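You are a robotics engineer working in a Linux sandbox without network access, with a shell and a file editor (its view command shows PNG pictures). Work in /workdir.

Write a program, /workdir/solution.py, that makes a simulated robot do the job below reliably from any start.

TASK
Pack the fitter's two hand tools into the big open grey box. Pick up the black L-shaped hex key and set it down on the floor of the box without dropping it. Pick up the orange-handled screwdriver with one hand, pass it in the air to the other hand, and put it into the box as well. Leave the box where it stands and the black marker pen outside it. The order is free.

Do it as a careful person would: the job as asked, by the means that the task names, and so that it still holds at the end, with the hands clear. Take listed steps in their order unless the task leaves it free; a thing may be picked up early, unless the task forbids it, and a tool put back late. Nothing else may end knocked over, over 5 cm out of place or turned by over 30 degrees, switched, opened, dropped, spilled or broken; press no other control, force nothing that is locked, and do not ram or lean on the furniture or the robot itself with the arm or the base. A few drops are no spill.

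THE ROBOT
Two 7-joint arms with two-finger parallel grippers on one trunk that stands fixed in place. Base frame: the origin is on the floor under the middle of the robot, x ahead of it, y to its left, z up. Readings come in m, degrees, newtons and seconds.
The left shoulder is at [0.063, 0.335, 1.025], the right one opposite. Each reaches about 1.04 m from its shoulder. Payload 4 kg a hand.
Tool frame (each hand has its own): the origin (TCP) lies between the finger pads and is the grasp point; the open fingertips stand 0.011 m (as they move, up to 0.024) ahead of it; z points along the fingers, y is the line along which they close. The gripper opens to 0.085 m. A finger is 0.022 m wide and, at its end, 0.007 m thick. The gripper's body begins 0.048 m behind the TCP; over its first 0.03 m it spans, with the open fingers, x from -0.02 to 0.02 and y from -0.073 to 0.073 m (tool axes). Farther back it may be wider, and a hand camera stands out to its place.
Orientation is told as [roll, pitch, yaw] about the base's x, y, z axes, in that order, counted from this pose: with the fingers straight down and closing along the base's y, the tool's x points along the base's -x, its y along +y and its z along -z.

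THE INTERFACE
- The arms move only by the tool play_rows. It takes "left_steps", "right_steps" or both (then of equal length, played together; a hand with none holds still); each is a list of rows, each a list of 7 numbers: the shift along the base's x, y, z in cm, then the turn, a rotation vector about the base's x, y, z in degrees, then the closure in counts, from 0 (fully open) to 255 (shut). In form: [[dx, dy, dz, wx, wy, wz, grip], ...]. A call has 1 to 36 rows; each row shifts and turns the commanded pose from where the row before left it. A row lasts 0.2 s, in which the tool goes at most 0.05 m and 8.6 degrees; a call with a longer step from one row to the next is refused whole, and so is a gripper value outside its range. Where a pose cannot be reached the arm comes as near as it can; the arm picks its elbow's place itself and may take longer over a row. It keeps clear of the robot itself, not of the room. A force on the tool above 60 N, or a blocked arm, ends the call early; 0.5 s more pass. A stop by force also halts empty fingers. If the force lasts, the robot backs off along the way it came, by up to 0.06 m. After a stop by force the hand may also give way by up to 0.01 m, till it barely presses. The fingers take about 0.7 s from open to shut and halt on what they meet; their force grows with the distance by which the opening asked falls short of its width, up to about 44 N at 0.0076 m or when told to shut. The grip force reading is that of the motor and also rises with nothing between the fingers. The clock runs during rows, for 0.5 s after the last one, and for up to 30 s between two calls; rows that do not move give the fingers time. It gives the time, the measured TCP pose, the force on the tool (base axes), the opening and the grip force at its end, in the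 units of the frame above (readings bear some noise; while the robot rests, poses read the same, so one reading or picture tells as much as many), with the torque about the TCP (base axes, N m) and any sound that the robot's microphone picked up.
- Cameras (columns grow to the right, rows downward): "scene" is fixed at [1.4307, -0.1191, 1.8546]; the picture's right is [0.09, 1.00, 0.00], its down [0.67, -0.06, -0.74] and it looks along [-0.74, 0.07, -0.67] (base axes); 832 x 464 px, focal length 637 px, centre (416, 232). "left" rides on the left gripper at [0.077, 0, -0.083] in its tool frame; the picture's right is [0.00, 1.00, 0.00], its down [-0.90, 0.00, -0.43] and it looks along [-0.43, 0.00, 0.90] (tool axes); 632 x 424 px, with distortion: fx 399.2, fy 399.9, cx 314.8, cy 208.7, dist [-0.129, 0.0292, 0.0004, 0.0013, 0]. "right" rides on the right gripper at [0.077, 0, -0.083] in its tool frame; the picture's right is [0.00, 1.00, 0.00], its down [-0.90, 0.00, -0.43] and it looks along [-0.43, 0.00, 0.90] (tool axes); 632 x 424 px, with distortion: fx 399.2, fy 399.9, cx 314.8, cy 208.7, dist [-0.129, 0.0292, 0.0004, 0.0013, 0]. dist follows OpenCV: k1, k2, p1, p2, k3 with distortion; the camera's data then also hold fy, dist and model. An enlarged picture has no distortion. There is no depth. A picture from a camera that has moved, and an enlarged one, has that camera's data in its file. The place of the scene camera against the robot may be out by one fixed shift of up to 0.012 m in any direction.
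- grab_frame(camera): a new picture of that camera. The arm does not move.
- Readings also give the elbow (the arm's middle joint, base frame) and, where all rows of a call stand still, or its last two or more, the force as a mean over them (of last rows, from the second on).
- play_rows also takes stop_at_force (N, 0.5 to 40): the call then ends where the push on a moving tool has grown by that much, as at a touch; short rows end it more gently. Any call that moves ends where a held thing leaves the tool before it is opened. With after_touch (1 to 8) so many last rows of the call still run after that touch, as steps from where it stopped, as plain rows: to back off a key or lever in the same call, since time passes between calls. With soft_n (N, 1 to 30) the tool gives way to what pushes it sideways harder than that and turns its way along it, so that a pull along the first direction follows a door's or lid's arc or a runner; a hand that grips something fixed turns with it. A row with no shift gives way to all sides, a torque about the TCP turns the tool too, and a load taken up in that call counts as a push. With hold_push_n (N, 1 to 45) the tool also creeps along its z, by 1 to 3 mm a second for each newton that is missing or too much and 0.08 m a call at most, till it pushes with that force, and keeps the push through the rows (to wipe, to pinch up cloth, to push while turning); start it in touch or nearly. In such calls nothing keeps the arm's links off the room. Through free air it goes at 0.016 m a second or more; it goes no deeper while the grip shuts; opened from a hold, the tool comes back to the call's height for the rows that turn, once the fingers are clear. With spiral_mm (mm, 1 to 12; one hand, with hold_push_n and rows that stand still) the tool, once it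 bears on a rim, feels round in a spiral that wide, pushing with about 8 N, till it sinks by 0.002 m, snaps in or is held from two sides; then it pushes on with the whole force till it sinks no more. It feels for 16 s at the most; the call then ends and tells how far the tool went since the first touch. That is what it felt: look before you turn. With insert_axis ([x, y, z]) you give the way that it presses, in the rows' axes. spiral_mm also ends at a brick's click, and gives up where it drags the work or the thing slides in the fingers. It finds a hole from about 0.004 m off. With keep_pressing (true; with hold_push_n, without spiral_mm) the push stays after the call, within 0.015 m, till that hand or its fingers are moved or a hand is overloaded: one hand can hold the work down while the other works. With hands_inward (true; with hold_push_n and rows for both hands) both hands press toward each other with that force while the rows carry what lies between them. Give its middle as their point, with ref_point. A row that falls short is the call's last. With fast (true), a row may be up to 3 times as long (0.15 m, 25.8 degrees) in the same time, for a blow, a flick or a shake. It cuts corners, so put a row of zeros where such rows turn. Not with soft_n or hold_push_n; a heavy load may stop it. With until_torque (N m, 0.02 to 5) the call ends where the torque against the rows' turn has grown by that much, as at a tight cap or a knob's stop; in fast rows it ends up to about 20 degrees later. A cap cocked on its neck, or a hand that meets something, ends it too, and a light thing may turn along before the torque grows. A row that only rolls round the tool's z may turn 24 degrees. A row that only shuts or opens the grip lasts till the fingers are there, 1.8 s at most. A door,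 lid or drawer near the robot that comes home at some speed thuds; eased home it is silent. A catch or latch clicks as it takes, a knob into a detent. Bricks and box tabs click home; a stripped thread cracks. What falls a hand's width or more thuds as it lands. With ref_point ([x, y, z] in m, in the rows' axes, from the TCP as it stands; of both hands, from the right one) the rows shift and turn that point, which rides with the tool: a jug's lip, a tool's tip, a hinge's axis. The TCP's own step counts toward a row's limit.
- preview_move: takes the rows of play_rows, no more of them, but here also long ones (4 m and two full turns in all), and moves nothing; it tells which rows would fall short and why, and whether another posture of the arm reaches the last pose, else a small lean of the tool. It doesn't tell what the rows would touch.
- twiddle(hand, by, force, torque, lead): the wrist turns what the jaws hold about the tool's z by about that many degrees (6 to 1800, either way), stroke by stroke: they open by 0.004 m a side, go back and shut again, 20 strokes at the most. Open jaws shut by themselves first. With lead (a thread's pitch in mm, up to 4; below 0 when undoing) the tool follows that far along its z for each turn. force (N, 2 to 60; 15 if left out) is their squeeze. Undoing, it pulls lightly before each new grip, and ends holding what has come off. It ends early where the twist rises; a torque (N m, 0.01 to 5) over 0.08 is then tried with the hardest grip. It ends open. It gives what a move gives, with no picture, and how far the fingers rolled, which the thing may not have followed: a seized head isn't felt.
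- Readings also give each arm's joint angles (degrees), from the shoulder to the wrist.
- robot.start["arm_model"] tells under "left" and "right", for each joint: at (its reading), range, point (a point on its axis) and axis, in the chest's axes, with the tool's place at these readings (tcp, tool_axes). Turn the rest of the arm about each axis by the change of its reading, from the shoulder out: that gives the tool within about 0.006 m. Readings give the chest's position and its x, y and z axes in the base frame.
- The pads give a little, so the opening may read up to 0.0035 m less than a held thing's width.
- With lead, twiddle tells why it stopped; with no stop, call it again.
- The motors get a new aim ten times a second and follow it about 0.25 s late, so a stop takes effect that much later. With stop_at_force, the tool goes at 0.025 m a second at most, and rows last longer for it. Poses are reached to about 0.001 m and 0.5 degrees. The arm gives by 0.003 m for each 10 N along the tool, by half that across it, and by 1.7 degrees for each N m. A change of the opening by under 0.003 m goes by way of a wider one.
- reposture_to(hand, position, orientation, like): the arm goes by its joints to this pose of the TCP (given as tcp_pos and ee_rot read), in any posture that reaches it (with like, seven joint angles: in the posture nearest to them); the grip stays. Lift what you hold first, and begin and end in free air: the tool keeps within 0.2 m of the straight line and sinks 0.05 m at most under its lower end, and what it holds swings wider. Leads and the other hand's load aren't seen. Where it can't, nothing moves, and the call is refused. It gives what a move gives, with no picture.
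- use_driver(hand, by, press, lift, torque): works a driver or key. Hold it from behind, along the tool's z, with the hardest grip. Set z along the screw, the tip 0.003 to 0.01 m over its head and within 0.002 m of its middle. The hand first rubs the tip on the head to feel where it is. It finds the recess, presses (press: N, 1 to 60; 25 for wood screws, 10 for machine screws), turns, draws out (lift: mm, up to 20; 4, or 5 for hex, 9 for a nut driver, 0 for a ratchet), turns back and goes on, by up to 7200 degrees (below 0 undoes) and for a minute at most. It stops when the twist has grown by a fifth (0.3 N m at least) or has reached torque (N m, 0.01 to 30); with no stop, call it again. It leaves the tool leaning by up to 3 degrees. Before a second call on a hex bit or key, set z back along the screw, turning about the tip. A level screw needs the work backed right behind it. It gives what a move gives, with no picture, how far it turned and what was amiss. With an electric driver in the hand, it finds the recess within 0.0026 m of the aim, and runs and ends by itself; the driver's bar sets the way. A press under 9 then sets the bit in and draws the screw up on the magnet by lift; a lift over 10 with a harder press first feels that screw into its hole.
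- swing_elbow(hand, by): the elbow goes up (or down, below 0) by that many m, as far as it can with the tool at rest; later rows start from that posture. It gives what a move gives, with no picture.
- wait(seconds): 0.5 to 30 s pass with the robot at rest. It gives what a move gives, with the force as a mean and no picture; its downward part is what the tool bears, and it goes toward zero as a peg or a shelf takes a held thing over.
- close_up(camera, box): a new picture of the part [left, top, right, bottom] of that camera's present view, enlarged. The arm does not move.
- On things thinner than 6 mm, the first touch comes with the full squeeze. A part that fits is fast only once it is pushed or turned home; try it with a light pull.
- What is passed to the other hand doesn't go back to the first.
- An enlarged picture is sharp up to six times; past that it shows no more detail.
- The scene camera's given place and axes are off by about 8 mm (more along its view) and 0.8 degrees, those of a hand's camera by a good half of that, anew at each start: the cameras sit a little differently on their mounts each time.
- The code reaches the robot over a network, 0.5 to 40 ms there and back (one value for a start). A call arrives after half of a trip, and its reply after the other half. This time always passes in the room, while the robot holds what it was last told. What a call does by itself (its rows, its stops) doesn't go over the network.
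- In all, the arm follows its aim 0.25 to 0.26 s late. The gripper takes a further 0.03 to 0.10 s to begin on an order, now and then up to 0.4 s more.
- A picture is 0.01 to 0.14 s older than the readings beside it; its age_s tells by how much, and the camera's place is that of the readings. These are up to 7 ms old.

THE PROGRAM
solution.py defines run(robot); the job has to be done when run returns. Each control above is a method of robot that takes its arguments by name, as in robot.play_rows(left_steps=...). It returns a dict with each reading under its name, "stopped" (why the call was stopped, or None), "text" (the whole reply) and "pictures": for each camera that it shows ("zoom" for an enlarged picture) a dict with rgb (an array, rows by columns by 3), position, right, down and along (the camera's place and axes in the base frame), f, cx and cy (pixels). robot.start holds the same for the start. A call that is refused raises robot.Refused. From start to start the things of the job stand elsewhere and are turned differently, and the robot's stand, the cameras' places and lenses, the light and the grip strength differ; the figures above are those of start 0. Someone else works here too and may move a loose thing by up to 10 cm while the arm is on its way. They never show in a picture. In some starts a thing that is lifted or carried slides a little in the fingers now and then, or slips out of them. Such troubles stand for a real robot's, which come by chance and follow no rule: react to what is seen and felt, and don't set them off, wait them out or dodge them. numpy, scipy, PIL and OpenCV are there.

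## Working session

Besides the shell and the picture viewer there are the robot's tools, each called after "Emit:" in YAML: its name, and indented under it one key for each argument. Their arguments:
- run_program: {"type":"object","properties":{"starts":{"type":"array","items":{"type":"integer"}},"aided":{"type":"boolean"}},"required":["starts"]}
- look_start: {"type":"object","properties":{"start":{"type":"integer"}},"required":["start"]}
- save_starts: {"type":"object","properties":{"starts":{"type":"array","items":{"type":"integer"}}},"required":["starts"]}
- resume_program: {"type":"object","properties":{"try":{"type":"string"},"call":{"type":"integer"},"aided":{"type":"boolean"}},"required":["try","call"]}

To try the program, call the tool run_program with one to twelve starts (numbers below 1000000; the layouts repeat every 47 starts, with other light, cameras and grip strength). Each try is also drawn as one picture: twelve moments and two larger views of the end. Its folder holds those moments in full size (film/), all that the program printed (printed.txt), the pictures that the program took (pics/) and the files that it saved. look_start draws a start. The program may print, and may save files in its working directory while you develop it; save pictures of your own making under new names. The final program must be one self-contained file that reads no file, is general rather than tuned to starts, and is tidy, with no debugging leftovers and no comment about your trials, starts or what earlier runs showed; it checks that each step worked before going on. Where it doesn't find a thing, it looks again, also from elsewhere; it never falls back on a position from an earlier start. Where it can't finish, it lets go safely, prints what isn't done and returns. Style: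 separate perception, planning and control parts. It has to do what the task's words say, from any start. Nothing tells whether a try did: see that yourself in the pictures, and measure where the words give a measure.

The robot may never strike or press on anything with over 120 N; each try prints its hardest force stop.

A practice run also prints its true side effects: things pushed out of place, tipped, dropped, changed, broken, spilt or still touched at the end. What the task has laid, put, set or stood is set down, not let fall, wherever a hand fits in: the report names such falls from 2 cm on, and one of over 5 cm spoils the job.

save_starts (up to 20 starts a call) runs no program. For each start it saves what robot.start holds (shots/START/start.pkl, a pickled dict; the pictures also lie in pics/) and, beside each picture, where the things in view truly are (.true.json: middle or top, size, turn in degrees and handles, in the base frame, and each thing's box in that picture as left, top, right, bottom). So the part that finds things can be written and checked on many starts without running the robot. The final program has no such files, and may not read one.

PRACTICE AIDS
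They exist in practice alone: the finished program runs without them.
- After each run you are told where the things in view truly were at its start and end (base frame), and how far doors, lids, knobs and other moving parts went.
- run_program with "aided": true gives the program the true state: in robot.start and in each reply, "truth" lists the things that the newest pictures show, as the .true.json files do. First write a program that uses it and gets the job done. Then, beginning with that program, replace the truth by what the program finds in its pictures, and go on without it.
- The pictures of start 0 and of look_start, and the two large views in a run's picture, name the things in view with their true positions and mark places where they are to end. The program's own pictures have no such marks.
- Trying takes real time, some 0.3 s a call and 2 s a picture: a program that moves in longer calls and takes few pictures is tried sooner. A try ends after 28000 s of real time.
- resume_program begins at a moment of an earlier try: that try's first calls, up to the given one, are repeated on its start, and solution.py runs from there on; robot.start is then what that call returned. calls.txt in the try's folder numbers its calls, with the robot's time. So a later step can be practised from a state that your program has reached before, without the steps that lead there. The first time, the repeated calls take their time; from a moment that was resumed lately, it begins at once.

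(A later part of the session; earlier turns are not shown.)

```bash
cd /workdir; cat src/30_plan.py src/40_control.py
```

```text
# =====================================================================================
# Planning
# =====================================================================================

WRIST_TO_TCP = 0.3095
WRIST_REACH = 0.7325
LEAST_ROOM = 0.003       # no plan passes closer to anything than this
STAND_OFF = 0.10         # a hand comes straight at a tool from this far away


class Setback(Exception):
    """A step didn't work. The job goes on from the state that the step left."""

    def __init__(self, what, weight=1):
        super().__init__(what)
        self.weight = weight


class Arm:
    """The kinematics of one arm, for stacks of postures. Plans keep the elbow up."""

    def __init__(self, start, hand):
        model = start["arm_model"][hand]
        chest = Pose(np.array(start["chest position"]), np.transpose(start["chest axes"]))
        self.hand, self.at, self.limits = hand, np.radians(model["at"]), np.radians(model["range"])
        self.points, self.axes = chest.out(np.array(model["point"])), unit(model["axis"]) @ chest.R.T
        self.tool = chest @ Pose(np.array(model["tcp"]), np.transpose(model["tool_axes"]))
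        self.shoulder = np.r_[self.points[0, :2], self.points[1, 2]]

    def forward(self, q):
        """The tool's poses, and the points and axes of the joints."""
        link, points, axes = Pose.turned(UP, np.zeros(len(q))), [], []
        for point, axis, angle in zip(self.points, self.axes, (q - self.at).T):
            points.append(link.R @ point + link.p)
            axes.append(link.R @ axis)
            R = link.R @ turn(np.outer(angle, axis))
            link = Pose(points[-1] - R @ point, R)
        return link @ self.tool, np.stack(points, axis=1), np.stack(axes, axis=1)

    def links(self, q):
        """Spheres along the upper arm and the forearm."""
        points = self.forward(q)[1]
        centres = np.concatenate([np.linspace(points[:, a], points[:, a + 2], 12, axis=1) for a in (1, 3)], axis=1)
        return np.pad(centres, ((0, 0), (0, 0), (0, 1)), constant_values=0.05)

    def to_wrist(self, poses):
        return poses.p - WRIST_TO_TCP * poses.R[..., 2] - self.shoulder

    def reaches(self, poses):
        return np.linalg.norm(self.to_wrist(poses), axis=-1) < WRIST_REACH

    def pull_into_reach(self, poses):
        """The level shifts toward the shoulder that bring the poses just within reach."""
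        wrist = self.to_wrist(poses)
        level = np.sqrt(np.maximum((WRIST_REACH - 1e-4) ** 2 - wrist[:, 2:] ** 2, 0))
        wrist[:, 2] = 0
        return np.minimum(level - np.linalg.norm(wrist, axis=1, keepdims=True), 0) * unit(wrist)

    def rough_posture(self, poses):
        """The postures that would reach the poses if the links had no sideways offsets."""
        wrist = self.to_wrist(poses)
        upper, fore = np.linalg.norm(np.diff(self.points[1::2], axis=0), axis=1)
        span = np.clip(np.linalg.norm(wrist, axis=1), 0.2, upper + fore - 0.002)
        bend = np.arccos((span ** 2 - upper ** 2 - fore ** 2) / (2 * upper * fore))
        q = np.zeros((len(wrist), 7))
        ahead = np.cross(self.axes[1], UP)
        q[:, 0] = self.at[0] + self.axes[0, 2] * (np.arctan2(wrist[:, 1], wrist[:, 0]) - np.arctan2(ahead[1], ahead[0]))
        q[:, 1] = np.arccos(unit(wrist)[:, 2]) - np.arctan2(fore * np.sin(bend), upper + fore * np.cos(bend))
        q[:, 3] = bend
        straight, _, axes = self.forward(q)
        fingers, forearm = poses.R[..., 2], straight.R[..., 2]
        q[:, 4] = angle_about(axes[:, 4], axes[:, 5], np.cross(forearm, fingers))
        q[:, 5] = np.arccos(np.clip(np.sum(forearm * fingers, axis=1), -1, 1))
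        return q

    def solve(self, poses):
        """The postures for the poses and a cost for nearness to the limits, infinite past them."""
        q, moving = self.rough_posture(poses), [0, 1, 3, 4, 5]
        for _ in range(5):
            tool, points, axes = self.forward(q)
            miss = np.c_[poses.p - tool.p, poses.R[..., 2] - tool.R[..., 2]]
            slopes = np.concatenate([np.cross(axes, tool.p[:, None] - points),
                                     np.cross(axes, tool.R[:, None, :, 2])], axis=2)[:, moving]
            normal = slopes @ np.swapaxes(slopes, 1, 2) + 1e-5 * np.eye(5)
            q[:, moving] += np.clip(np.linalg.solve(normal, slopes @ miss[..., None])[..., 0], -0.3, 0.3)
        q[:, 6] = angle_about(axes[:, 6], tool.R[..., 0], poses.R[..., 0])
        margin = np.degrees(np.minimum(q - self.limits[:, 0], self.limits[:, 1] - q)) - (4, 4, 4, 6, 4, 4, 6)
        strain = np.sum(np.clip(1 - margin / (20, 20, 20, 30, 20, 20, 20), 0, 1) ** 2, axis=1)
        return q, np.where((margin.min(axis=1) > 0) & (np.abs(miss).max(axis=1) < 0.001), strain, np.inf)


def angle_about(axis, start, end):
    """The angle from start, which is square to the axis, round that axis to end."""
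    return np.arctan2(np.sum(np.cross(start, end) * axis, axis=-1), np.sum(start * end, axis=-1))


class Room:
    """All that an arm has to keep clear of, but for the ground."""

    def __init__(self, bench, box, obstacles=()):
        self.bench, self.box, self.obstacles = bench, box, list(obstacles)
        self.groups = []
        for spheres in self.obstacles:
            sizes = np.round(spheres[:, 3], 2)
            self.groups += [(cKDTree(spheres[sizes == size, :3]), spheres[sizes == size, 3]) for size in set(sizes)]

    def including(self, *obstacles):
        return Room(self.bench, self.box, self.obstacles + list(obstacles))

    def gaps(self, spheres, far=0.05):
        """The gap between each sphere and the nearest thing; gaps wider than `far` aren't exact."""
        points, radii = spheres[..., :3], spheres[..., 3]
        above = points[..., 2] - BOX_RIM_Z
        if self.box is None:
            gaps = np.maximum(above, WORK_LOW[0] - points[..., 0]) - radii
        else:
            inner = BOX_RIM_IN + np.minimum(above, 0)[..., None] / BOX_HEIGHT * (BOX_RIM_IN - BOX_FLOOR)
            wall = np.maximum(box_distance(self.box, points, BOX_RIM_OUT), -box_distance(self.box, points, inner))
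            gaps = np.where(above > 0, np.hypot(np.maximum(wall, 0), above), wall)
            gaps = np.minimum(gaps, self.bench.distance(points)) - radii
        for tree, sizes in self.groups:
            span = (far + sizes.max() + radii)[..., None]
            near = np.all((points > tree.mins - span) & (points < tree.maxes + span), axis=-1)
            distance, nearest = tree.query(points[near])
            gaps[near] = np.minimum(gaps[near], distance - sizes[nearest] - radii[near])
        return gaps

    def clearance(self, arm, q, body):
        """The least gap in each posture, for the arm's links and the body that rides on its tool."""
        return self.gaps(np.concatenate([placed(arm.forward(q)[0], body), arm.links(q)], axis=1)).min(axis=1)

    def risk(self, points):
        """From 0 to 1, how badly placed a thing would be that fell from there."""
        aside = self.bench.distance(points * (1, 1, 0) + BENCH_Z * UP)
        risk = np.clip(1 - np.minimum(aside / 0.04, (points[..., 0] - self.bench.front) / 0.09), 0, 1)
        return risk * (box_distance(self.box, points, BOX_FLOOR) > 0)


def crowding(clearance, wanted):
    """The cost of passing closer to things than wanted."""
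    return np.where(clearance < LEAST_ROOM, np.inf, wanted / np.clip(clearance, LEAST_ROOM, wanted) - 1)


def cheapest(bounds, true_cost, patience=400):
    """The index with the lowest true cost, and that cost, given a lower bound for each."""
    best, lowest = None, np.inf
    for index in np.argsort(bounds)[:patience]:
        if not bounds[index] < lowest - 0.05:
            break
        cost = true_cost(index)
        if cost < lowest:
            best, lowest = index, cost
    return best, lowest


@dataclass
class Approach:
    """A straight way of a hand from an entry to a goal."""
    hand: str
    posture: np.ndarray  # at the entry
    entry: Pose
    goal: Pose
    cost: float

    def moved(self, by):
        return Approach(self.hand, self.posture, by @ self.entry, by @ self.goal, self.cost)

    def short_of_goal(self, distance):
        return self.goal.shifted(distance * unit(self.entry.p - self.goal.p))


class Approaches:
    """Many straight ways for one hand, each with a lower bound of its cost."""

    def __init__(self, arm, room, goals, backs, costs, body, wanted):
        self.arm, self.room, self.body, self.wanted = arm, room, body, wanted
        self.goals, self.backs, self.entries = goals, backs, goals.shifted(backs)
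        self.costs = np.where(arm.reaches(goals) & arm.reaches(self.entries), costs, np.inf)
        self.bounds = np.full(len(costs), np.inf)
        self.postures = np.zeros((2, len(costs), 7))
        live = np.isfinite(self.costs)
        sample = np.r_[body[::19], body[body[:, 3] > 0.03]]
        self.bounds[live] = crowding(room.gaps(placed(goals[live], sample), wanted).min(axis=1), wanted)
        live = np.isfinite(self.bounds)
        for postures, poses in zip(self.postures, (self.entries, goals)) if live.any() else ():
            postures[live], strain = arm.solve(poses[live])
            self.costs[live] += strain / 2
        self.bounds += self.costs

    def cost(self, i):
        shares = np.linspace(0, 1, 2 + int(np.linalg.norm(self.backs[i]) / 0.02))
        body = placed(self.goals[i].shifted(np.outer(shares, self.backs[i])), self.body)
        links = self.arm.links(self.postures[:, i])
        clearance = min(self.room.gaps(body, self.wanted).min(), self.room.gaps(links, self.wanted).min() - 0.01)
        return self.costs[i] + crowding(clearance, self.wanted)

    def take(self, i, cost):
        return Approach(self.arm.hand, self.postures[0, i], self.entries[i], self.goals[i], cost)


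# ---------------------------------------------------------------- moving through free air

def eased(points, lengths):
    """Points, one a row, along a line of stretches that take so many rows; ends and bends are rounded."""
    marks = np.r_[0, np.cumsum(lengths + 1e-6)]
    times = np.linspace(0, marks[-1], int(marks[-1]) + 2)
    even = np.transpose([np.interp(times, marks, values) for values in np.transpose(points)])
    return ndimage.uniform_filter1d(np.pad(even, ((1, 1), (0, 0)), "edge"), 3, axis=0, mode="nearest")


def joint_path(arm, postures):
    """The postures, one a row, along straight lines in joint space."""
    fine = np.concatenate([np.linspace(a, b, 12) for a, b in zip(postures, postures[1:])])
    poses = arm.forward(fine)[0]
    shift, rotvec = poses[:-1].way_to(poses[1:])
    return eased(fine, np.maximum(np.linalg.norm(shift, axis=1) / 0.035, np.linalg.norm(rotvec, axis=1) / 0.125))


def plan_route(arm, room, start, goal, body, load=None):
    """The tool's poses on a clear way between two postures. `load` is a held thing's middle."""
    ends = arm.forward(np.array([start, goal]))[0]
    detours = []
    for end in (ends[0], ends[1]):
        height, pull = combinations((0.95, 1.03, 1.09, 1.18, 1.28), (0, 0.1))
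        inward = unit((arm.shoulder - end.p) * (1, 1, 0))
        q, strain = arm.solve(end.shifted(np.outer(height - end.p[2], UP) + np.outer(pull, inward)))
        detours.append([[]] + [[via] for via in q[np.isfinite(strain) & (height > end.p[2])]])
    paths = [joint_path(arm, [start, *up, *down, goal]) for up, down in product(*detours)]
    poses = [arm.forward(path)[0] for path in paths]
    steps = [np.linalg.norm(np.diff(way.p, axis=0, prepend=way.p[:1]), axis=1) for way in poses]
    efforts = [step.sum() + 0.005 * len(step) + (0 if load is None else 2 * step @ room.risk(way.out(load[None])[:, 0]))
               for way, step in zip(poses, steps)]

    def cost(i):
        above = (placed(poses[i], body) @ (0, 0, 1, -1)).min(axis=1) - BENCH_Z
        clearance = np.minimum(room.clearance(arm, paths[i], body), above)
        gone = np.cumsum(steps[i])
        wanted = np.minimum(0.035, np.minimum(clearance[0] + 0.1 * gone, clearance[-1] + 0.1 * (gone[-1] - gone)))
        lack = np.max(wanted - clearance)
        return efforts[i] + 40 * lack if lack < 0.004 or clearance.min() > 0.012 else np.inf

    best, _ = cheapest(efforts, cost)
    if best is None:
        raise Setback(f"no clear way for the {arm.hand} arm")
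    return poses[best]


def plan_pose(arm, room, now, poses, costs, body):
    """The posture for the best of these poses in free air."""
    q, strain = arm.solve(poses)
    costs = costs + strain + 0.1 * np.abs(q - now).max(axis=1)
    best, _ = cheapest(costs, lambda i: costs[i] + crowding(room.clearance(arm, q[i:i + 1], body)[0] - 0.015, 0.03))
    if best is None:
        raise Setback(f"no free place for the {arm.hand} hand")
    return q[best]


def plan_look(arm, room, now, target, distance, body, spin=np.pi):
    """A posture whose camera looks at the target, as nearly from above as the arm can."""
    tilt, side, twist, nearer = combinations(np.radians(range(0, 50, 7)), np.radians((0, -50, 50)),
                                             np.radians(range(-180, 180, 45)), (1, 0.85))
    outward = np.arctan2(*(target - arm.shoulder)[1::-1])
    along = unit(np.tan(tilt)[:, None] * heading(outward + side) - UP)
    down = unit(np.cross(along, heading(spin + twist + np.pi / 2)))
    camera = Pose(target - (distance * nearer)[:, None] * along, np.stack([np.cross(down, along), down, along], -1))
    costs = 3 * tilt + 0.1 * np.abs(side) + 0.7 * np.abs(twist) + 5 * (1 - nearer)
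    return plan_pose(arm, room, now, camera @ Pose(CAMERA_IN_TOOL, CAMERA_AXES_IN_TOOL).inverse(), costs, body)


def resting_poses(arm):
    """Upright poses well above the bench on the arm's own side."""
    yaw = np.radians(np.arange(-180, 180, 30))
    return Pose.flat(0.42 + 0 * yaw, np.copysign(0.5, arm.shoulder[1]), 1.12, yaw) @ Pose(np.zeros(3), TOOL_DOWN)
# =====================================================================================
# Control
# =====================================================================================

CLOSURES = (255, 245, 235, 225, 215, 200, 180, 150, 120, 90, 60, 30, 0)
GAPS = (0.0, 0.0023, 0.0063, 0.0105, 0.0134, 0.0182, 0.0255, 0.0352, 0.0451, 0.0555, 0.0652, 0.0754, 0.085)
ROWS_PER_CALL = 36


class Controls:
    """The robot's moves and cameras, with its newest readings."""

    def __init__(self, robot):
        self.robot, self.now = robot, dict(robot.start)
        self.closure = dict.fromkeys(HANDS, 0)
        self.mounts = {}
        self.open_views = {hand: [self.view_in(robot.start, hand)] for hand in HANDS}

    def call(self, name, **arguments):
        try:
            reply = getattr(self.robot, name)(**arguments)
        except self.robot.Refused as refusal:
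            raise Setback(f"the robot refused a call: {refusal}") from refusal
        self.now.update(reply)
        return reply

    def pose(self, hand):
        R = Rotation.from_euler("xyz", self.now[f"{hand}_ee_rot"], degrees=True).as_matrix() @ TOOL_DOWN
        return Pose(np.array(self.now[f"{hand}_tcp_pos"]), R)

    def posture(self, hand):
        return np.radians(self.now[f"{hand}_joint angles"])

    def gap(self, hand):
        return self.now[f"{hand}_finger_gap"]

    # ------------------------------------------------------------ cameras

    def view_in(self, reply, camera):
        if camera == "scene":
            return View(reply["pictures"][camera], camera)
        mount = self.mounts.get(camera, np.zeros(6))
        return View(reply["pictures"][camera], camera, mount, self.pose(camera), self.gap(camera))

    def look(self, camera):
        view = self.view_in(self.call("grab_frame", camera=camera), camera)
        if camera in HANDS:
            other = other_hand(camera)
            view.hide(self.pose(other), hand_blocks(self.gap(other)))
            if self.closure[camera] == 0 and (len(self.open_views[camera]) < 6 or camera not in self.mounts):
                self.open_views[camera].append(view)
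                self.calibrate(camera)
        return view

    def calibrate(self, hand):
        """Corrects the hand's camera, and its first views, by where its fingers appear in them."""
        mount = calibrate_mount(self.open_views[hand])
        if mount is not None:
            self.mounts[hand] = mount
            for view in self.open_views[hand]:
                view.pose = view.given.nudged(mount)

    # ------------------------------------------------------------ moves

    def play(self, hand, poses, **options):
        """Takes the tool through the poses, one a row. Returns why it was stopped, or None."""
        start = self.pose(hand)
        shift, rotvec = Pose(np.r_[[start.p], poses.p[:-1]], np.r_[[start.R], poses.R[:-1]]).way_to(poses)
        rows = np.c_[100 * shift, np.degrees(rotvec), np.full(len(shift), self.closure[hand])]
        for first in range(0, len(rows), ROWS_PER_CALL):
            steps = {f"{hand}_steps": rows[first:first + ROWS_PER_CALL].tolist()}
            if self.call("play_rows", **steps, **options)["stopped"]:
                return self.now["stopped"]
        return None

    def straight(self, hand, goal, step=0.02, **options):
        """Moves on a straight line, by at most `step` a row."""
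        start = self.pose(hand)
        shift, rotvec = start.way_to(goal)
        rows = max(np.linalg.norm(shift) / step, np.linalg.norm(rotvec) / 0.08)
        shares = eased(np.array([[0.0], [1.0]]), np.array([rows]))[1:]
        return self.play(hand, Pose(start.p + shares * shift, turn(shares * rotvec) @ start.R), **options)

    def miss(self, hand, goal):
        """How far the tool is from a pose; a turn counts as it moves a point 0.1 m away."""
        shift, rotvec = self.pose(hand).way_to(goal)
        return np.linalg.norm(shift) + 0.1 * np.linalg.norm(rotvec)

    def raise_elbow(self, hand, height):
        rise = float(height - self.now[f"{hand}_elbow"][2])
        if rise > 0.01:
            self.call("swing_elbow", hand=hand, by=rise)

    def set_gap(self, hand, gap):
        """Opens or shuts the fingers to that gap; at zero they squeeze as hard as they can."""
        closure = int(round(np.interp(gap, GAPS, CLOSURES)))
        if closure != self.closure[hand]:
            self.closure[hand] = closure
            self.call("play_rows", **{f"{hand}_steps": [[0, 0, 0, 0, 0, 0, closure]]})

    def shut_on(self, hand, width):
        """Shuts the fingers. Returns whether they hold something about that wide."""
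        self.set_gap(hand, 0)
        return 0.4 * width < self.gap(hand) < width + 0.008

    def come_to(self, hand, goal):
        """Moves slowly on a straight line and stops at any touch. Returns whether it got there."""
        return not self.straight(hand, goal, stop_at_force=5) and self.miss(hand, goal) < 0.006

    def feel_down(self, hand, goal, beyond):
        """Creeps to the goal and at most so far below it. Returns whether it touched something."""
        return self.straight(hand, goal.shifted(-beyond * UP), 0.0012, stop_at_force=3) is not None

    def bear_down(self, hand, force):
        """From a touch, goes on a millimetre at a time till the tool pushes down that hard."""
        rows = [[0, 0, sink, 0, 0, 0, self.closure[hand]] for sink in (-0.1, 0, 0, 0, 0)]
        for _ in range(5):
            self.call("play_rows", **{f"{hand}_steps": rows})
            if self.now[f"{hand}_wrist_force"][2] > force:
                break
```

```bash
cd /workdir; cat src/32_grasp.py
```

```text
# ---------------------------------------------------------------- picking, passing, putting down

@dataclass
class Grip:
    """How a hand holds a tool: at which spot, and the tool's pose in the hand's frame."""
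    shape: Shape
    spot: Spot
    pose: Pose

    @property
    def spheres(self):
        return placed(self.pose, self.shape.spheres)

    @property
    def body(self):
        return np.r_[hand_spheres(self.spot.width), self.spheres]


def finger_room(hands, spheres, gap):
    """The least gap between the spheres and the hand, for each of the hand's poses."""
    low, high = np.swapaxes(hand_blocks(gap), 0, 1)
    points = hands.inverse().out(spheres[:, :3])[:, :, None]
    outside = np.maximum(np.maximum(low - points, points - high), 0)
    return (np.linalg.norm(outside, axis=-1) - spheres[:, 3:]).min(axis=(1, 2))


def grasps_at(shape, spot, lying, rolls):
    """The hand's poses on a spot of a tool that lies there, with the lowest fingertip on the ground.

    Returns the poses and their costs; these are infinite where the pads would catch too little.
    """
    flip, pitch, roll = combinations((1, -1), np.radians((0, -12, 12, -24, 24, -34, 34, -44, 44)), np.radians(rolls))
    rod = lying.R @ spot.rod
    upright = Pose.turned(UP, np.arctan2(flip * rod[1], flip * rod[0])).R @ TOOL_DOWN
    R = turn(np.outer(roll, rod)) @ upright @ turn(np.outer(pitch, (0, 1, 0)))
    sideways, downward = R[:, 2, 0], R[:, 2, 2]
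    lowest = (R[:, 2] @ hand_spheres(spot.opening)[:, :3].T).min(axis=1)
    chord = np.minimum(shape.height / np.maximum(np.abs(sideways), 1e-6), 0.022)
    x = -np.sign(sideways) * (0.022 - chord) / 2
    z = (shape.height + lowest - sideways * x) / downward
    hands = Pose(lying.out(np.array(spot.point)) - rotate(R, np.c_[x, 0 * x, z]), R)
    bite = tip_reach(spot.opening) - z
    costs = spot.cost + 3 * pitch ** 2 + 6 * roll ** 2
    costs += crowding(finger_room(hands, placed(lying, shape.spheres), spot.opening), 0.006)
    return hands, np.where(bite > 0.3 * shape.height, costs, np.inf)


def grip_from(shape, spot, hand, lying):
    """The grip that a hand gets which has touched the ground at this pose, has risen and has shut."""
    pose = hand.shifted(tip_growth(spot) * UP).inverse() @ lying
    return Grip(shape, spot, upright_in_hand(pose) if shape is DRIVER else pose)


def tip_growth(spot):
    """How far the fingertips swing forward as they shut on a spot."""
    return tip_reach(spot.width) - tip_reach(spot.opening)


def upright_in_hand(pose):
    """The round screwdriver's pose in a hand, rolled so that its z points back toward the wrist."""
    axis = pose.R[:, 0]
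    across = unit(np.cross(axis, UP))
    return Pose(pose.p, np.c_[axis, across, np.cross(axis, across)])


def plan_pick(arm, room, shape, lying, then):
    """The best way for this arm to take a tool. `then` gives the cost of going on with a grip.

    Returns the approach and the spot, or None.
    """
    best = None
    for spot in sorted(shape.spots, key=lambda spot: spot.cost):
        if best and best[0].cost < spot.cost + 0.05:
            break
        hands, costs = grasps_at(shape, spot, lying, shape.rolls)
        ways = Approaches(arm, room, hands, -STAND_OFF * hands.R[..., 2], costs, hand_spheres(spot.opening), 0.016)
        lowest = best[0].cost if best else np.inf

        def cost(i):
            own = ways.cost(i)
            return own + then(arm.hand, grip_from(shape, spot, hands[i], lying)) if own < lowest else np.inf

        index, total = cheapest(ways.bounds, cost)
        if total < lowest:
            best = ways.take(index, total), spot
    return best


def plan_slide(arm, room, shape, lying):
    """The best way to press shut fingers on a tool that is hemmed in, and to slide it into the open.

    Returns the approach and the level shift, or None.
    """
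    spheres = placed(lying, shape.spheres)
    sides, lengths = combinations(np.radians(np.arange(0, 360, 20)), (0.05, 0.09))
    shifts = lengths[:, None] * heading(sides)
    paths = np.linspace(0, np.pad(shifts, ((0, 0), (0, 1))), 10, axis=1)
    gaps = np.minimum(room.gaps(spheres + paths[:, :, None]).min(axis=2), 0.05)
    useful = (gaps.min(axis=1) > gaps[:, 0] - 0.003) & (gaps[:, -1] > gaps[:, 0] + 0.008)
    useful &= lying.out(shape.middle)[0] + shifts[:, 0] > room.bench.front + 0.04
    tops = (spheres[:, :3] + spheres[:, 3:] * UP)[spheres[:, 3] > 0.95 * shape.height][::2]
    shift, top, flip, lean = combinations(np.flatnonzero(useful), range(len(tops)), (0, np.pi), np.radians((15, 30, 45)))
    if not len(shift):
        return None
    ahead = heading(sides[shift])
    R = turn(lean[:, None] * np.cross(UP, ahead)) @ Pose.turned(UP, sides[shift] + flip).R @ TOOL_DOWN
    edge = np.c_[-0.011 * np.sign(R[:, 2, 0]), 0 * lean, np.full(len(R), tip_reach(0))]
    hands = Pose(tops[top] - rotate(R, edge) - 0.001 * ahead, R)
    costs = lean ** 2 + 4 * lengths[shift] + 40 * (0.05 - gaps[shift, -1])
    costs += 15 * np.linalg.norm(tops[top] - lying.out(shape.middle), axis=1)
    starts, ends = (Approaches(arm, room, poses, -STAND_OFF * R[..., 2], costs / 2, hand_spheres(0), 0.016)
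                    for poses in (hands, hands.shifted(shifts[shift])))
    index, total = cheapest(starts.bounds + ends.bounds, lambda i: starts.cost(i) + ends.cost(i))
    return None if index is None else (starts.take(index, total), shifts[shift[index]])


def plan_lift(arm, room, hand, grip):
    """The shift that takes a tool, just clear of the ground, up and away from things and edges."""
    slant, side = combinations((0, 0.25, 0.6, 1.1), np.radians(np.arange(0, 360, 45)))
    lifts = 0.07 * (UP + slant[:, None] * heading(side))
    bounds = 0.4 * slant + arm.solve(hand.shifted(lifts))[1]

    def cost(i):
        poses = hand.shifted(np.outer(np.linspace(0.15, 1, 7), lifts[i]))
        tight = np.clip(1 - room.gaps(placed(poses, grip.body), 0.015).min(axis=1) / 0.015, 0, None)
        middles = (poses @ grip.pose).out(grip.shape.middle[None])[:, 0]
        return bounds[i] + 4 * np.mean(tight ** 2) + room.risk(middles).mean()

    best, _ = cheapest(bounds, cost)
    return lifts[best or 0]


def plan_put(arm, room, grip, places, costs, ground, rise, wanted):
    """The best way to set a held tool down with its middle on one of the places, or None."""
    yaw, tilt = combinations(np.radians(np.arange(0, 360, 15)), np.radians((0, -10, 10, -20, 20, -28, 28, -35, 35)))
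    as_picked = Pose.turned((1, 0, 0), 0.0 if grip.pose.R[2, 2] < 0 else np.pi)
    tools = Pose.turned(UP, yaw) @ Pose.turned((1, 0, 0), tilt) @ as_picked
    hands = tools @ grip.pose.inverse()
    middles = tools.out(grip.shape.middle[None])[:, 0]
    lowest = (placed(hands, grip.body) @ (0, 0, 1, -1)).min(axis=1)
    fall = middles[:, 2] - lowest - grip.shape.height
    turn_costs = np.where(fall < 0.014, 80 * fall + 2 * tilt ** 2 + 2 * (1 + hands.R[:, 2, 2]), np.inf)
    hands = hands.shifted(np.c_[-middles[:, :2], ground - lowest])

    turned, place, slant = combinations(np.flatnonzero(np.isfinite(turn_costs)), range(len(places)), (0, 0.5))
    keep = (slant == 0) | (hands.R[turned, 2, 2] > -0.99)
    turned, place, slant = turned[keep], place[keep], slant[keep]
    goals = hands[turned].shifted(places[place] * (1, 1, 0))
    pulls = arm.pull_into_reach(goals)
    goals = goals.shifted(pulls)
    backs = rise * (UP + slant[:, None] * (goals.R[..., 2] / goals.R[:, 2:, 2] - UP))
    totals = turn_costs[turned] + costs[place] + 0.05 * slant
    totals[(np.linalg.norm(pulls, axis=1) > 0.025) | ~arm.reaches(goals.shifted(backs))] = np.inf
    order, best = np.argsort(totals)[:np.isfinite(totals).sum()], None
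    for batch in np.split(order, range(600, len(order), 2400)):
        if not len(batch) or (best and best.cost < totals[batch[0]] + 0.3):
            break
        ways = Approaches(arm, room, goals[batch], backs[batch], totals[batch], grip.body, wanted)
        index, cost = cheapest(ways.bounds, ways.cost, 40)
        if index is not None and (best is None or cost < best.cost):
            best = ways.take(index, cost)
    return best


def plan_packing(arm, room, grip):
    """The best way to set a held tool down on the floor of the box, or None."""
    x, y = combinations(np.linspace(-0.125, 0.125, 11), np.linspace(-0.075, 0.075, 7))
    return plan_put(arm, room, grip, room.box.out(np.c_[x, y, 0 * x]), 20 * (x ** 2 + y ** 2),
                    BOX_FLOOR_Z, BOX_RIM_Z + 0.03 - BOX_FLOOR_Z, 0.04)


def plan_relay(arm, other, room, grip):
    """The best way to set a held tool down on the bench within the other arm's reach, or None."""
    x, y = combinations(room.bench.front + np.arange(0.07, 0.3, 0.03), np.arange(-0.3, 0.3, 0.03))
    places = np.c_[x, y, 0 * x]
    stretch = np.linalg.norm(places[:, :2] - other.shoulder[:2], axis=1)
    fit = (room.risk(places) < 0.3) & (box_distance(room.box, places, BOX_RIM_OUT) > 0.06)
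    costs = 8 * np.maximum(stretch - 0.6, 0)
    return plan_put(arm, room, grip, places[fit], costs[fit], BENCH_Z, 0.07, 0.07) if fit.any() else None


def taking_grips(given):
    """The grips, best first and with their costs, that the second hand can get on the screwdriver."""
    lying, grips = Pose.flat(0, 0, 0, 0.0), []
    held_at = given.pose.into(0.5 * tip_reach(given.spot.width) * UP)[0]
    for spot in DRIVER.spots:
        if abs(spot.point[0] - held_at) > 0.042:
            hands, costs = grasps_at(DRIVER, spot, lying, (0,))
            grips += [(cost, grip_from(DRIVER, spot, hands[i], lying)) for i, cost in enumerate(costs)]
    return sorted(grips, key=lambda entry: entry[0])


def plan_meeting(giver, taker, room, now, given, taken):
    """Where the two hands meet in the air, a quarter turn apart round the screwdriver.

    Returns the giver's and the taker's approach, or None.
    """
    x, y, z, yaw, side, lean = combinations(
        room.bench.front + np.array([0.05, 0.11, 0.17]), np.arange(-0.3, 0.21, 0.06), (0.1, 0.15, 0.21, 0.27),
        np.radians(np.arange(0, 360, 20)), (1, -1), np.radians((45, 25, 65)))
    middles = np.c_[x, y, BENCH_Z + z]
    level = Pose.flat(*middles.T, yaw).nudged([*-DRIVER.middle, 0, 0, 0])
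    giving = level @ Pose.turned((1, 0, 0), side * lean) @ given.pose.inverse()
    taking = level @ Pose.turned((1, 0, 0), side * (lean - np.pi / 2)) @ taken.pose.inverse()
    apart = (giver.to_wrist(giving) + giver.shoulder - taker.to_wrist(taking) - taker.shoulder) @ unit(giver.shoulder - taker.shoulder)
    costs = 6 * z + 2 * room.risk(middles) + 2 * (lean - np.pi / 4) ** 2 + 3 * (0.44 - apart)
    costs += box_distance(room.box, middles, BOX_RIM_OUT) < 0.05
    costs[(apart < 0.15) | ~giver.reaches(giving) | ~taker.reaches(taking)] = np.inf
    pick = np.argsort(costs)[:2500]
    gives, takes = (Approaches(arm, room, poses[pick], -STAND_OFF * poses.R[pick, :, 2], costs[pick] / 2, body, 0.04)
                    for arm, poses, body in ((giver, giving, given.body), (taker, taking, hand_spheres(FULL_GAP))))
    travel = 0.25 * np.abs(gives.postures[1] - now).max(axis=1)

    def cost(i):
        own, far = (arm.links(ways.postures[1:, i])[0, :, :3] for arm, ways in ((giver, gives), (taker, takes)))
        return gives.cost(i) + takes.cost(i) + travel[i] + crowding(cKDTree(own).query(far)[0].min() - 0.13, 0.1)

    index, total = cheapest(gives.bounds + takes.bounds + travel, cost)
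    return None if index is None else (gives.take(index, total), takes.take(index, total))
```

```bash
cd /workdir; cat src/20_view.py src/24_map.py
```

```text
# =====================================================================================
# Perception
# =====================================================================================

class View:
    """One picture with its camera; `mount` corrects the camera's given place and axes."""

    def __init__(self, picture, camera, mount=np.zeros(6), tool=None, gap=FULL_GAP):
        self.picture, self.camera, self.tool, self.gap = picture, camera, tool, gap
        self.rgb = np.asarray(picture["rgb"], np.float32)
        self.grey = self.rgb.mean(axis=2)
        axes = Rotation.from_matrix(np.transpose([picture[k] for k in ("right", "down", "along")]))
        self.given = Pose(np.asarray(picture["position"], float), axes.as_matrix())
        self.focal = np.array([picture["f"], picture.get("fy") or picture["f"]])
        self.centre = np.array([picture["cx"], picture["cy"]])
        self.dist = np.zeros(5) if picture.get("dist") is None else np.asarray(picture["dist"], float)
        self.set_mount(mount)

    def set_mount(self, mount):
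        self.pose = self.given.nudged(mount)
        self.open = np.ones(self.grey.shape, np.uint8)
        if self.tool is not None:
            self.hide(self.tool, hand_blocks(self.gap)[:-4])

    def hide(self, tool, blocks):
        """Marks what these blocks of a hand cover as not to be used."""
        for block in blocks:
            self.open[self.covered(tool.out(block_corners(block)))] = 0

    def covered(self, points, border=9):
        """The pixels in the hull of these points, or within a few of it."""
        mask = np.zeros(self.grey.shape, np.uint8)
        ahead = points[self.pose.into(points)[:, 2] > 0.005]
        if len(ahead):
            hull = cv2.convexHull(np.round(self.project(ahead)).astype(np.int32))
            cv2.fillConvexPoly(mask, hull, 1)
            cv2.polylines(mask, [hull], True, 1, border)
        return mask > 0

    def project(self, points, pose=None):
        local = (pose or self.pose).into(points)
        x, y = np.moveaxis(local[..., :2] / np.maximum(local[..., 2:], 1e-4), -1, 0)
        k1, k2, p1, p2, k3 = self.dist
        x, y = np.clip(x, -4, 4), np.clip(y, -4, 4)
        r2 = np.minimum(x * x + y * y, 1.6)
        radial = 1 + r2 * (k1 + r2 * (k2 + r2 * k3))
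        bent = np.stack([x * radial + 2 * p1 * x * y + p2 * (r2 + 2 * x * x),
                         y * radial + 2 * p2 * x * y + p1 * (r2 + 2 * y * y)], -1)
        return np.where(local[..., 2:] > 1e-4, bent * self.focal + self.centre, -1e4)

    def rays(self, pixels):
        flat = ((np.asarray(pixels, float) - self.centre) / self.focal).reshape(-1, 1, 2)
        straight = cv2.undistortPoints(flat, np.eye(3), self.dist)[:, 0]
        return unit(np.c_[straight, np.ones(len(straight))]) @ self.pose.R.T

    def on_plane(self, pixels, point, normal=UP):
        rays = self.rays(pixels)
        return self.pose.p + rays * ((point - self.pose.p) @ normal / (rays @ normal))[:, None]

    @staticmethod
    def read(image, pixels, outside=None):
        """The image at these pixels; beyond its border the nearest value, or `outside`."""
        shape = pixels.shape[:-1]
        grid = pixels.astype(np.float32).reshape(-1, shape[-1], 2)
        border = cv2.BORDER_REPLICATE if outside is None else cv2.BORDER_CONSTANT
        values = cv2.remap(image, grid, None, cv2.INTER_LINEAR, borderMode=border, borderValue=outside or 0)
        return values.reshape(shape + image.shape[2:])

    def sees(self, pixels):
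        return self.read(self.open * np.uint8(255), pixels, 0) == 255


class Grid:
    """A level raster over the bench; rows run along x and columns along y."""

    def __init__(self, low, high, step):
        self.low, self.step = np.asarray(low, float)[:2], step
        self.shape = tuple(np.ceil((np.asarray(high)[:2] - self.low) / step).astype(int) + 1)

    def points(self, z):
        xy = np.moveaxis(np.indices(self.shape), 0, -1) * self.step + self.low
        return np.dstack([xy, np.full(self.shape, z)])

    def place(self, cell):
        return self.low + np.asarray(cell) * self.step

    def cell(self, xy):
        return (np.asarray(xy)[..., :2] - self.low) / self.step


def disc(size):
    return cv2.getStructuringElement(cv2.MORPH_ELLIPSE, (size, size))


def find_edges(view, image, pixels, normals, signs, reach):
    """Searches along each normal for the strongest step in brightness.

    A sign of 1 asks for a step up, -1 for a step down and 0 for either.
    Returns the pixels of the steps and their strengths, which are zero where none is seen.
    """
    steps = np.arange(-reach, reach + 0.01, 0.25)
    lines = pixels[:, None] + steps[:, None] * normals[:, None]
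    slope = ndimage.gaussian_filter1d(view.read(image, lines), 3.0, axis=1, order=1, mode="nearest") * 4
    slope = np.where(signs[:, None] == 0, np.abs(slope), slope * signs[:, None])
    best = np.argmax(slope * (1 - 0.5 * (steps / reach) ** 2), axis=1)
    rows = np.arange(len(pixels))
    for _ in range(4):
        around = np.clip(best[:, None] + [-1, 0, 1], 0, len(steps) - 1)
        best = around[rows, np.argmax(slope[rows[:, None], around], axis=1)]
    found = lines[rows, best]
    inside = np.all((found > 2) & (found < np.array(image.shape[::-1]) - 3), axis=1)
    return found, slope[rows, best] * (inside & (best > 0) & (best < len(steps) - 1))


def outline_normals(view, points, tangents, outward, pose=None):
    """The pixels of points on an outline and the unit normals there, pointing outward."""
    pixels = view.project(points, pose)
    along = unit(view.project(points + 1e-4 * tangents, pose) - pixels + 1e-9)
    normals = np.c_[along[:, 1], -along[:, 0]]
    side = np.sum(normals * (view.project(points + 1e-4 * outward, pose) - pixels), axis=1)
    return pixels, normals * np.where(side < 0, -1, 1)[:, None]


def pad_outline(gap):
    """The edges of the two pads that the hand's camera sees against the background."""
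    corner = np.array([0, gap / 2, tip_reach(gap)])
    edges = [((0.007, -0.00049, 0), (-0.006, -0.00042, 0), (0, -1, 0), 12),
             ((-0.011, 0.00009, -0.005), (-0.011, 0.00009, -0.028), (0, -1, 0), 16),
             ((0.010, 0.0015, -0.0008), (0.010, 0.0055, -0.0008), (0, 0, 1), 10),
             ((0.011, 0.0066, -0.004), (0.011, 0.0066, -0.007), (0, 1, 0), 4)]
    rows = [np.array([corner + point, unit(np.subtract(b, a)), outward]) * (1, side, 1)
            for a, b, outward, count in edges for point in np.linspace(a, b, count) for side in (-1, 1)]
    return np.swapaxes(rows, 0, 1)


def calibrate_mount(views):
    """Finds how a hand's camera really sits, from where its open fingers appear in its pictures.

    The brightest value of each pixel over the views leaves the dark fingers on a light ground.
    Returns the correction of the camera's pose, or None if the fingers' edges aren't clear.
    """
    view = views[0]
    image = np.max([v.grey for v in views], axis=0)
    points, tangents, outward = pad_outline(view.gap)
    points, tangents, outward = view.tool.out(points), tangents @ view.tool.R.T, outward @ view.tool.R.T
    spread = np.array([0.003, 0.003, 0.006, 0.005, 0.005, 0.005])

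    pixels, normals = outline_normals(view, points, tangents, outward, view.given)
    trials = np.arange(-0.012, 0.0121, 0.0008)
    shifts = np.array(list(product(trials, trials, np.arange(-0.02, 0.0201, 0.002))))
    moved = view.project(points - (shifts @ view.given.R.T)[:, None], view.given)
    outer, inner = (view.read(image, moved + 3 * side * normals) for side in (1, -1))
    mount = np.r_[shifts[np.argmax(np.mean((outer - inner) / (outer + inner + 10), axis=1))], 0, 0, 0]
    for reach in (7, 4, 3):
        pixels, normals = outline_normals(view, points, tangents, outward, view.given.nudged(mount))
        found, strength = find_edges(view, image, pixels, normals, np.ones(len(pixels)), reach)
        clear = strength > 4

        def misfit(scaled):
            off = view.project(points, view.given.nudged(scaled * spread)) - found
            return np.r_[np.sum(off * normals, axis=1) * clear, scaled]

        fit = optimize.least_squares(misfit, mount / spread, loss="soft_l1")
        mount = fit.x * spread
    agree = clear & (np.abs(fit.fun[:-6]) < 1.0)
    return mount if agree.mean() > 0.6 else None


# ---------------------------------------------------------------- the bench and what stands on it

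def bare_bench(view, box, tools=()):
    """The pixels that show the bench: the largest light, even patch and its soft shadows.

    The given tools, each as its spheres, count as part of the bench.
    """
    logs = cv2.GaussianBlur(np.log(view.rgb + 15), (0, 0), 1.2)
    level = logs.mean(axis=2)
    slope = np.hypot(*np.gradient(level))
    usable = (view.open > 0) & ~view.covered(box.out(BOX_CORNERS))
    even = cv2.morphologyEx((usable & (slope < 0.012)).astype(np.uint8), cv2.MORPH_OPEN, disc(9))
    count, labels = cv2.connectedComponents(even, connectivity=4)
    if count < 2:
        return np.zeros_like(usable)
    patch = labels == 1 + np.argmax(np.bincount(labels.ravel(), view.grey.ravel() ** 2)[1:])
    off = logs - np.median(logs[patch], axis=0)
    tint = np.linalg.norm(off - off.mean(axis=2, keepdims=True), axis=2)
    shadow = usable & (slope < 0.04) & (tint < 0.09) & (off.mean(axis=2) > -0.75)
    lying = np.zeros(level.shape, np.uint8)
    for spheres in tools:
        sizes = (spheres[:, 3] + 0.005) * view.focal[0] / np.linalg.norm(spheres[:, :3] - view.pose.p, axis=1)
        for pixel, size in zip(view.project(spheres[:, :3]), sizes):
            cv2.circle(lying, np.round(pixel).astype(int), int(size), 1, -1)
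    level[lying > 0] = np.median(level[patch])
    patch = (patch & shadow) | (lying > 0)
    for _ in range(18):
        patch |= shadow & (level < cv2.dilate(np.where(patch, level, 0), disc(3)) + 0.003)
    patch = cv2.morphologyEx(patch.astype(np.uint8), cv2.MORPH_CLOSE, disc(5))
    return cv2.dilate(patch, disc(5)) > 0 if patch.mean() > 0.1 else np.zeros_like(usable)


class BenchMap:
    """The space just above the bench. A point is free once the bench was seen through it."""

    def __init__(self):
        self.grid = Grid((0.33, -0.72), (1.0, 0.45), 0.004)
        self.heights = BENCH_Z + np.arange(0, CLUTTER_HEIGHT + 0.001, self.grid.step)
        self.free = np.zeros(self.heights.shape + self.grid.shape, bool)
        self.room = np.zeros(self.free.shape)
        self.front = self.grid.low[0]

    def add(self, views, box, tools):
        """Takes in views of the bench with the tools that lie there, each as its spheres."""
        for view in views:
            bench = bare_bench(view, box, tools).astype(np.float32)
            for layer, z in zip(self.free, self.heights):
                layer |= view.read(bench, view.project(self.grid.points(z)), 0) > 0.5
        ground = self.grid.points(BENCH_Z)
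        self.front = ground[np.argmax(self.free[0].sum(axis=1) * self.grid.step > 0.15), 0, 0]
        empty = (box_distance(box, ground, BOX_RIM_OUT) < 0.02) | (ground[..., 0] < self.front + 0.012)
        standing = cv2.morphologyEx((~self.free[0] & ~empty).astype(np.uint8), cv2.MORPH_OPEN, disc(5))
        overhung = ndimage.distance_transform_edt(standing == 0) * self.grid.step < OVERHANG
        self.room = (ndimage.distance_transform_edt(self.free | empty | ~overhung) - 0.5) * self.grid.step

    def distance(self, points):
        """How far the nearest thing on the bench may be, leaving out the box and the tools."""
        layer = (points[..., 2] - BENCH_Z) / self.grid.step
        level = ndimage.map_coordinates(self.room, [layer, *np.moveaxis(self.grid.cell(points), -1, 0)],
                                        order=1, mode="nearest")
        above = points[..., 2] - self.heights[-1]
        return np.where(above > 0, np.hypot(np.maximum(level, 0), above), level)
```

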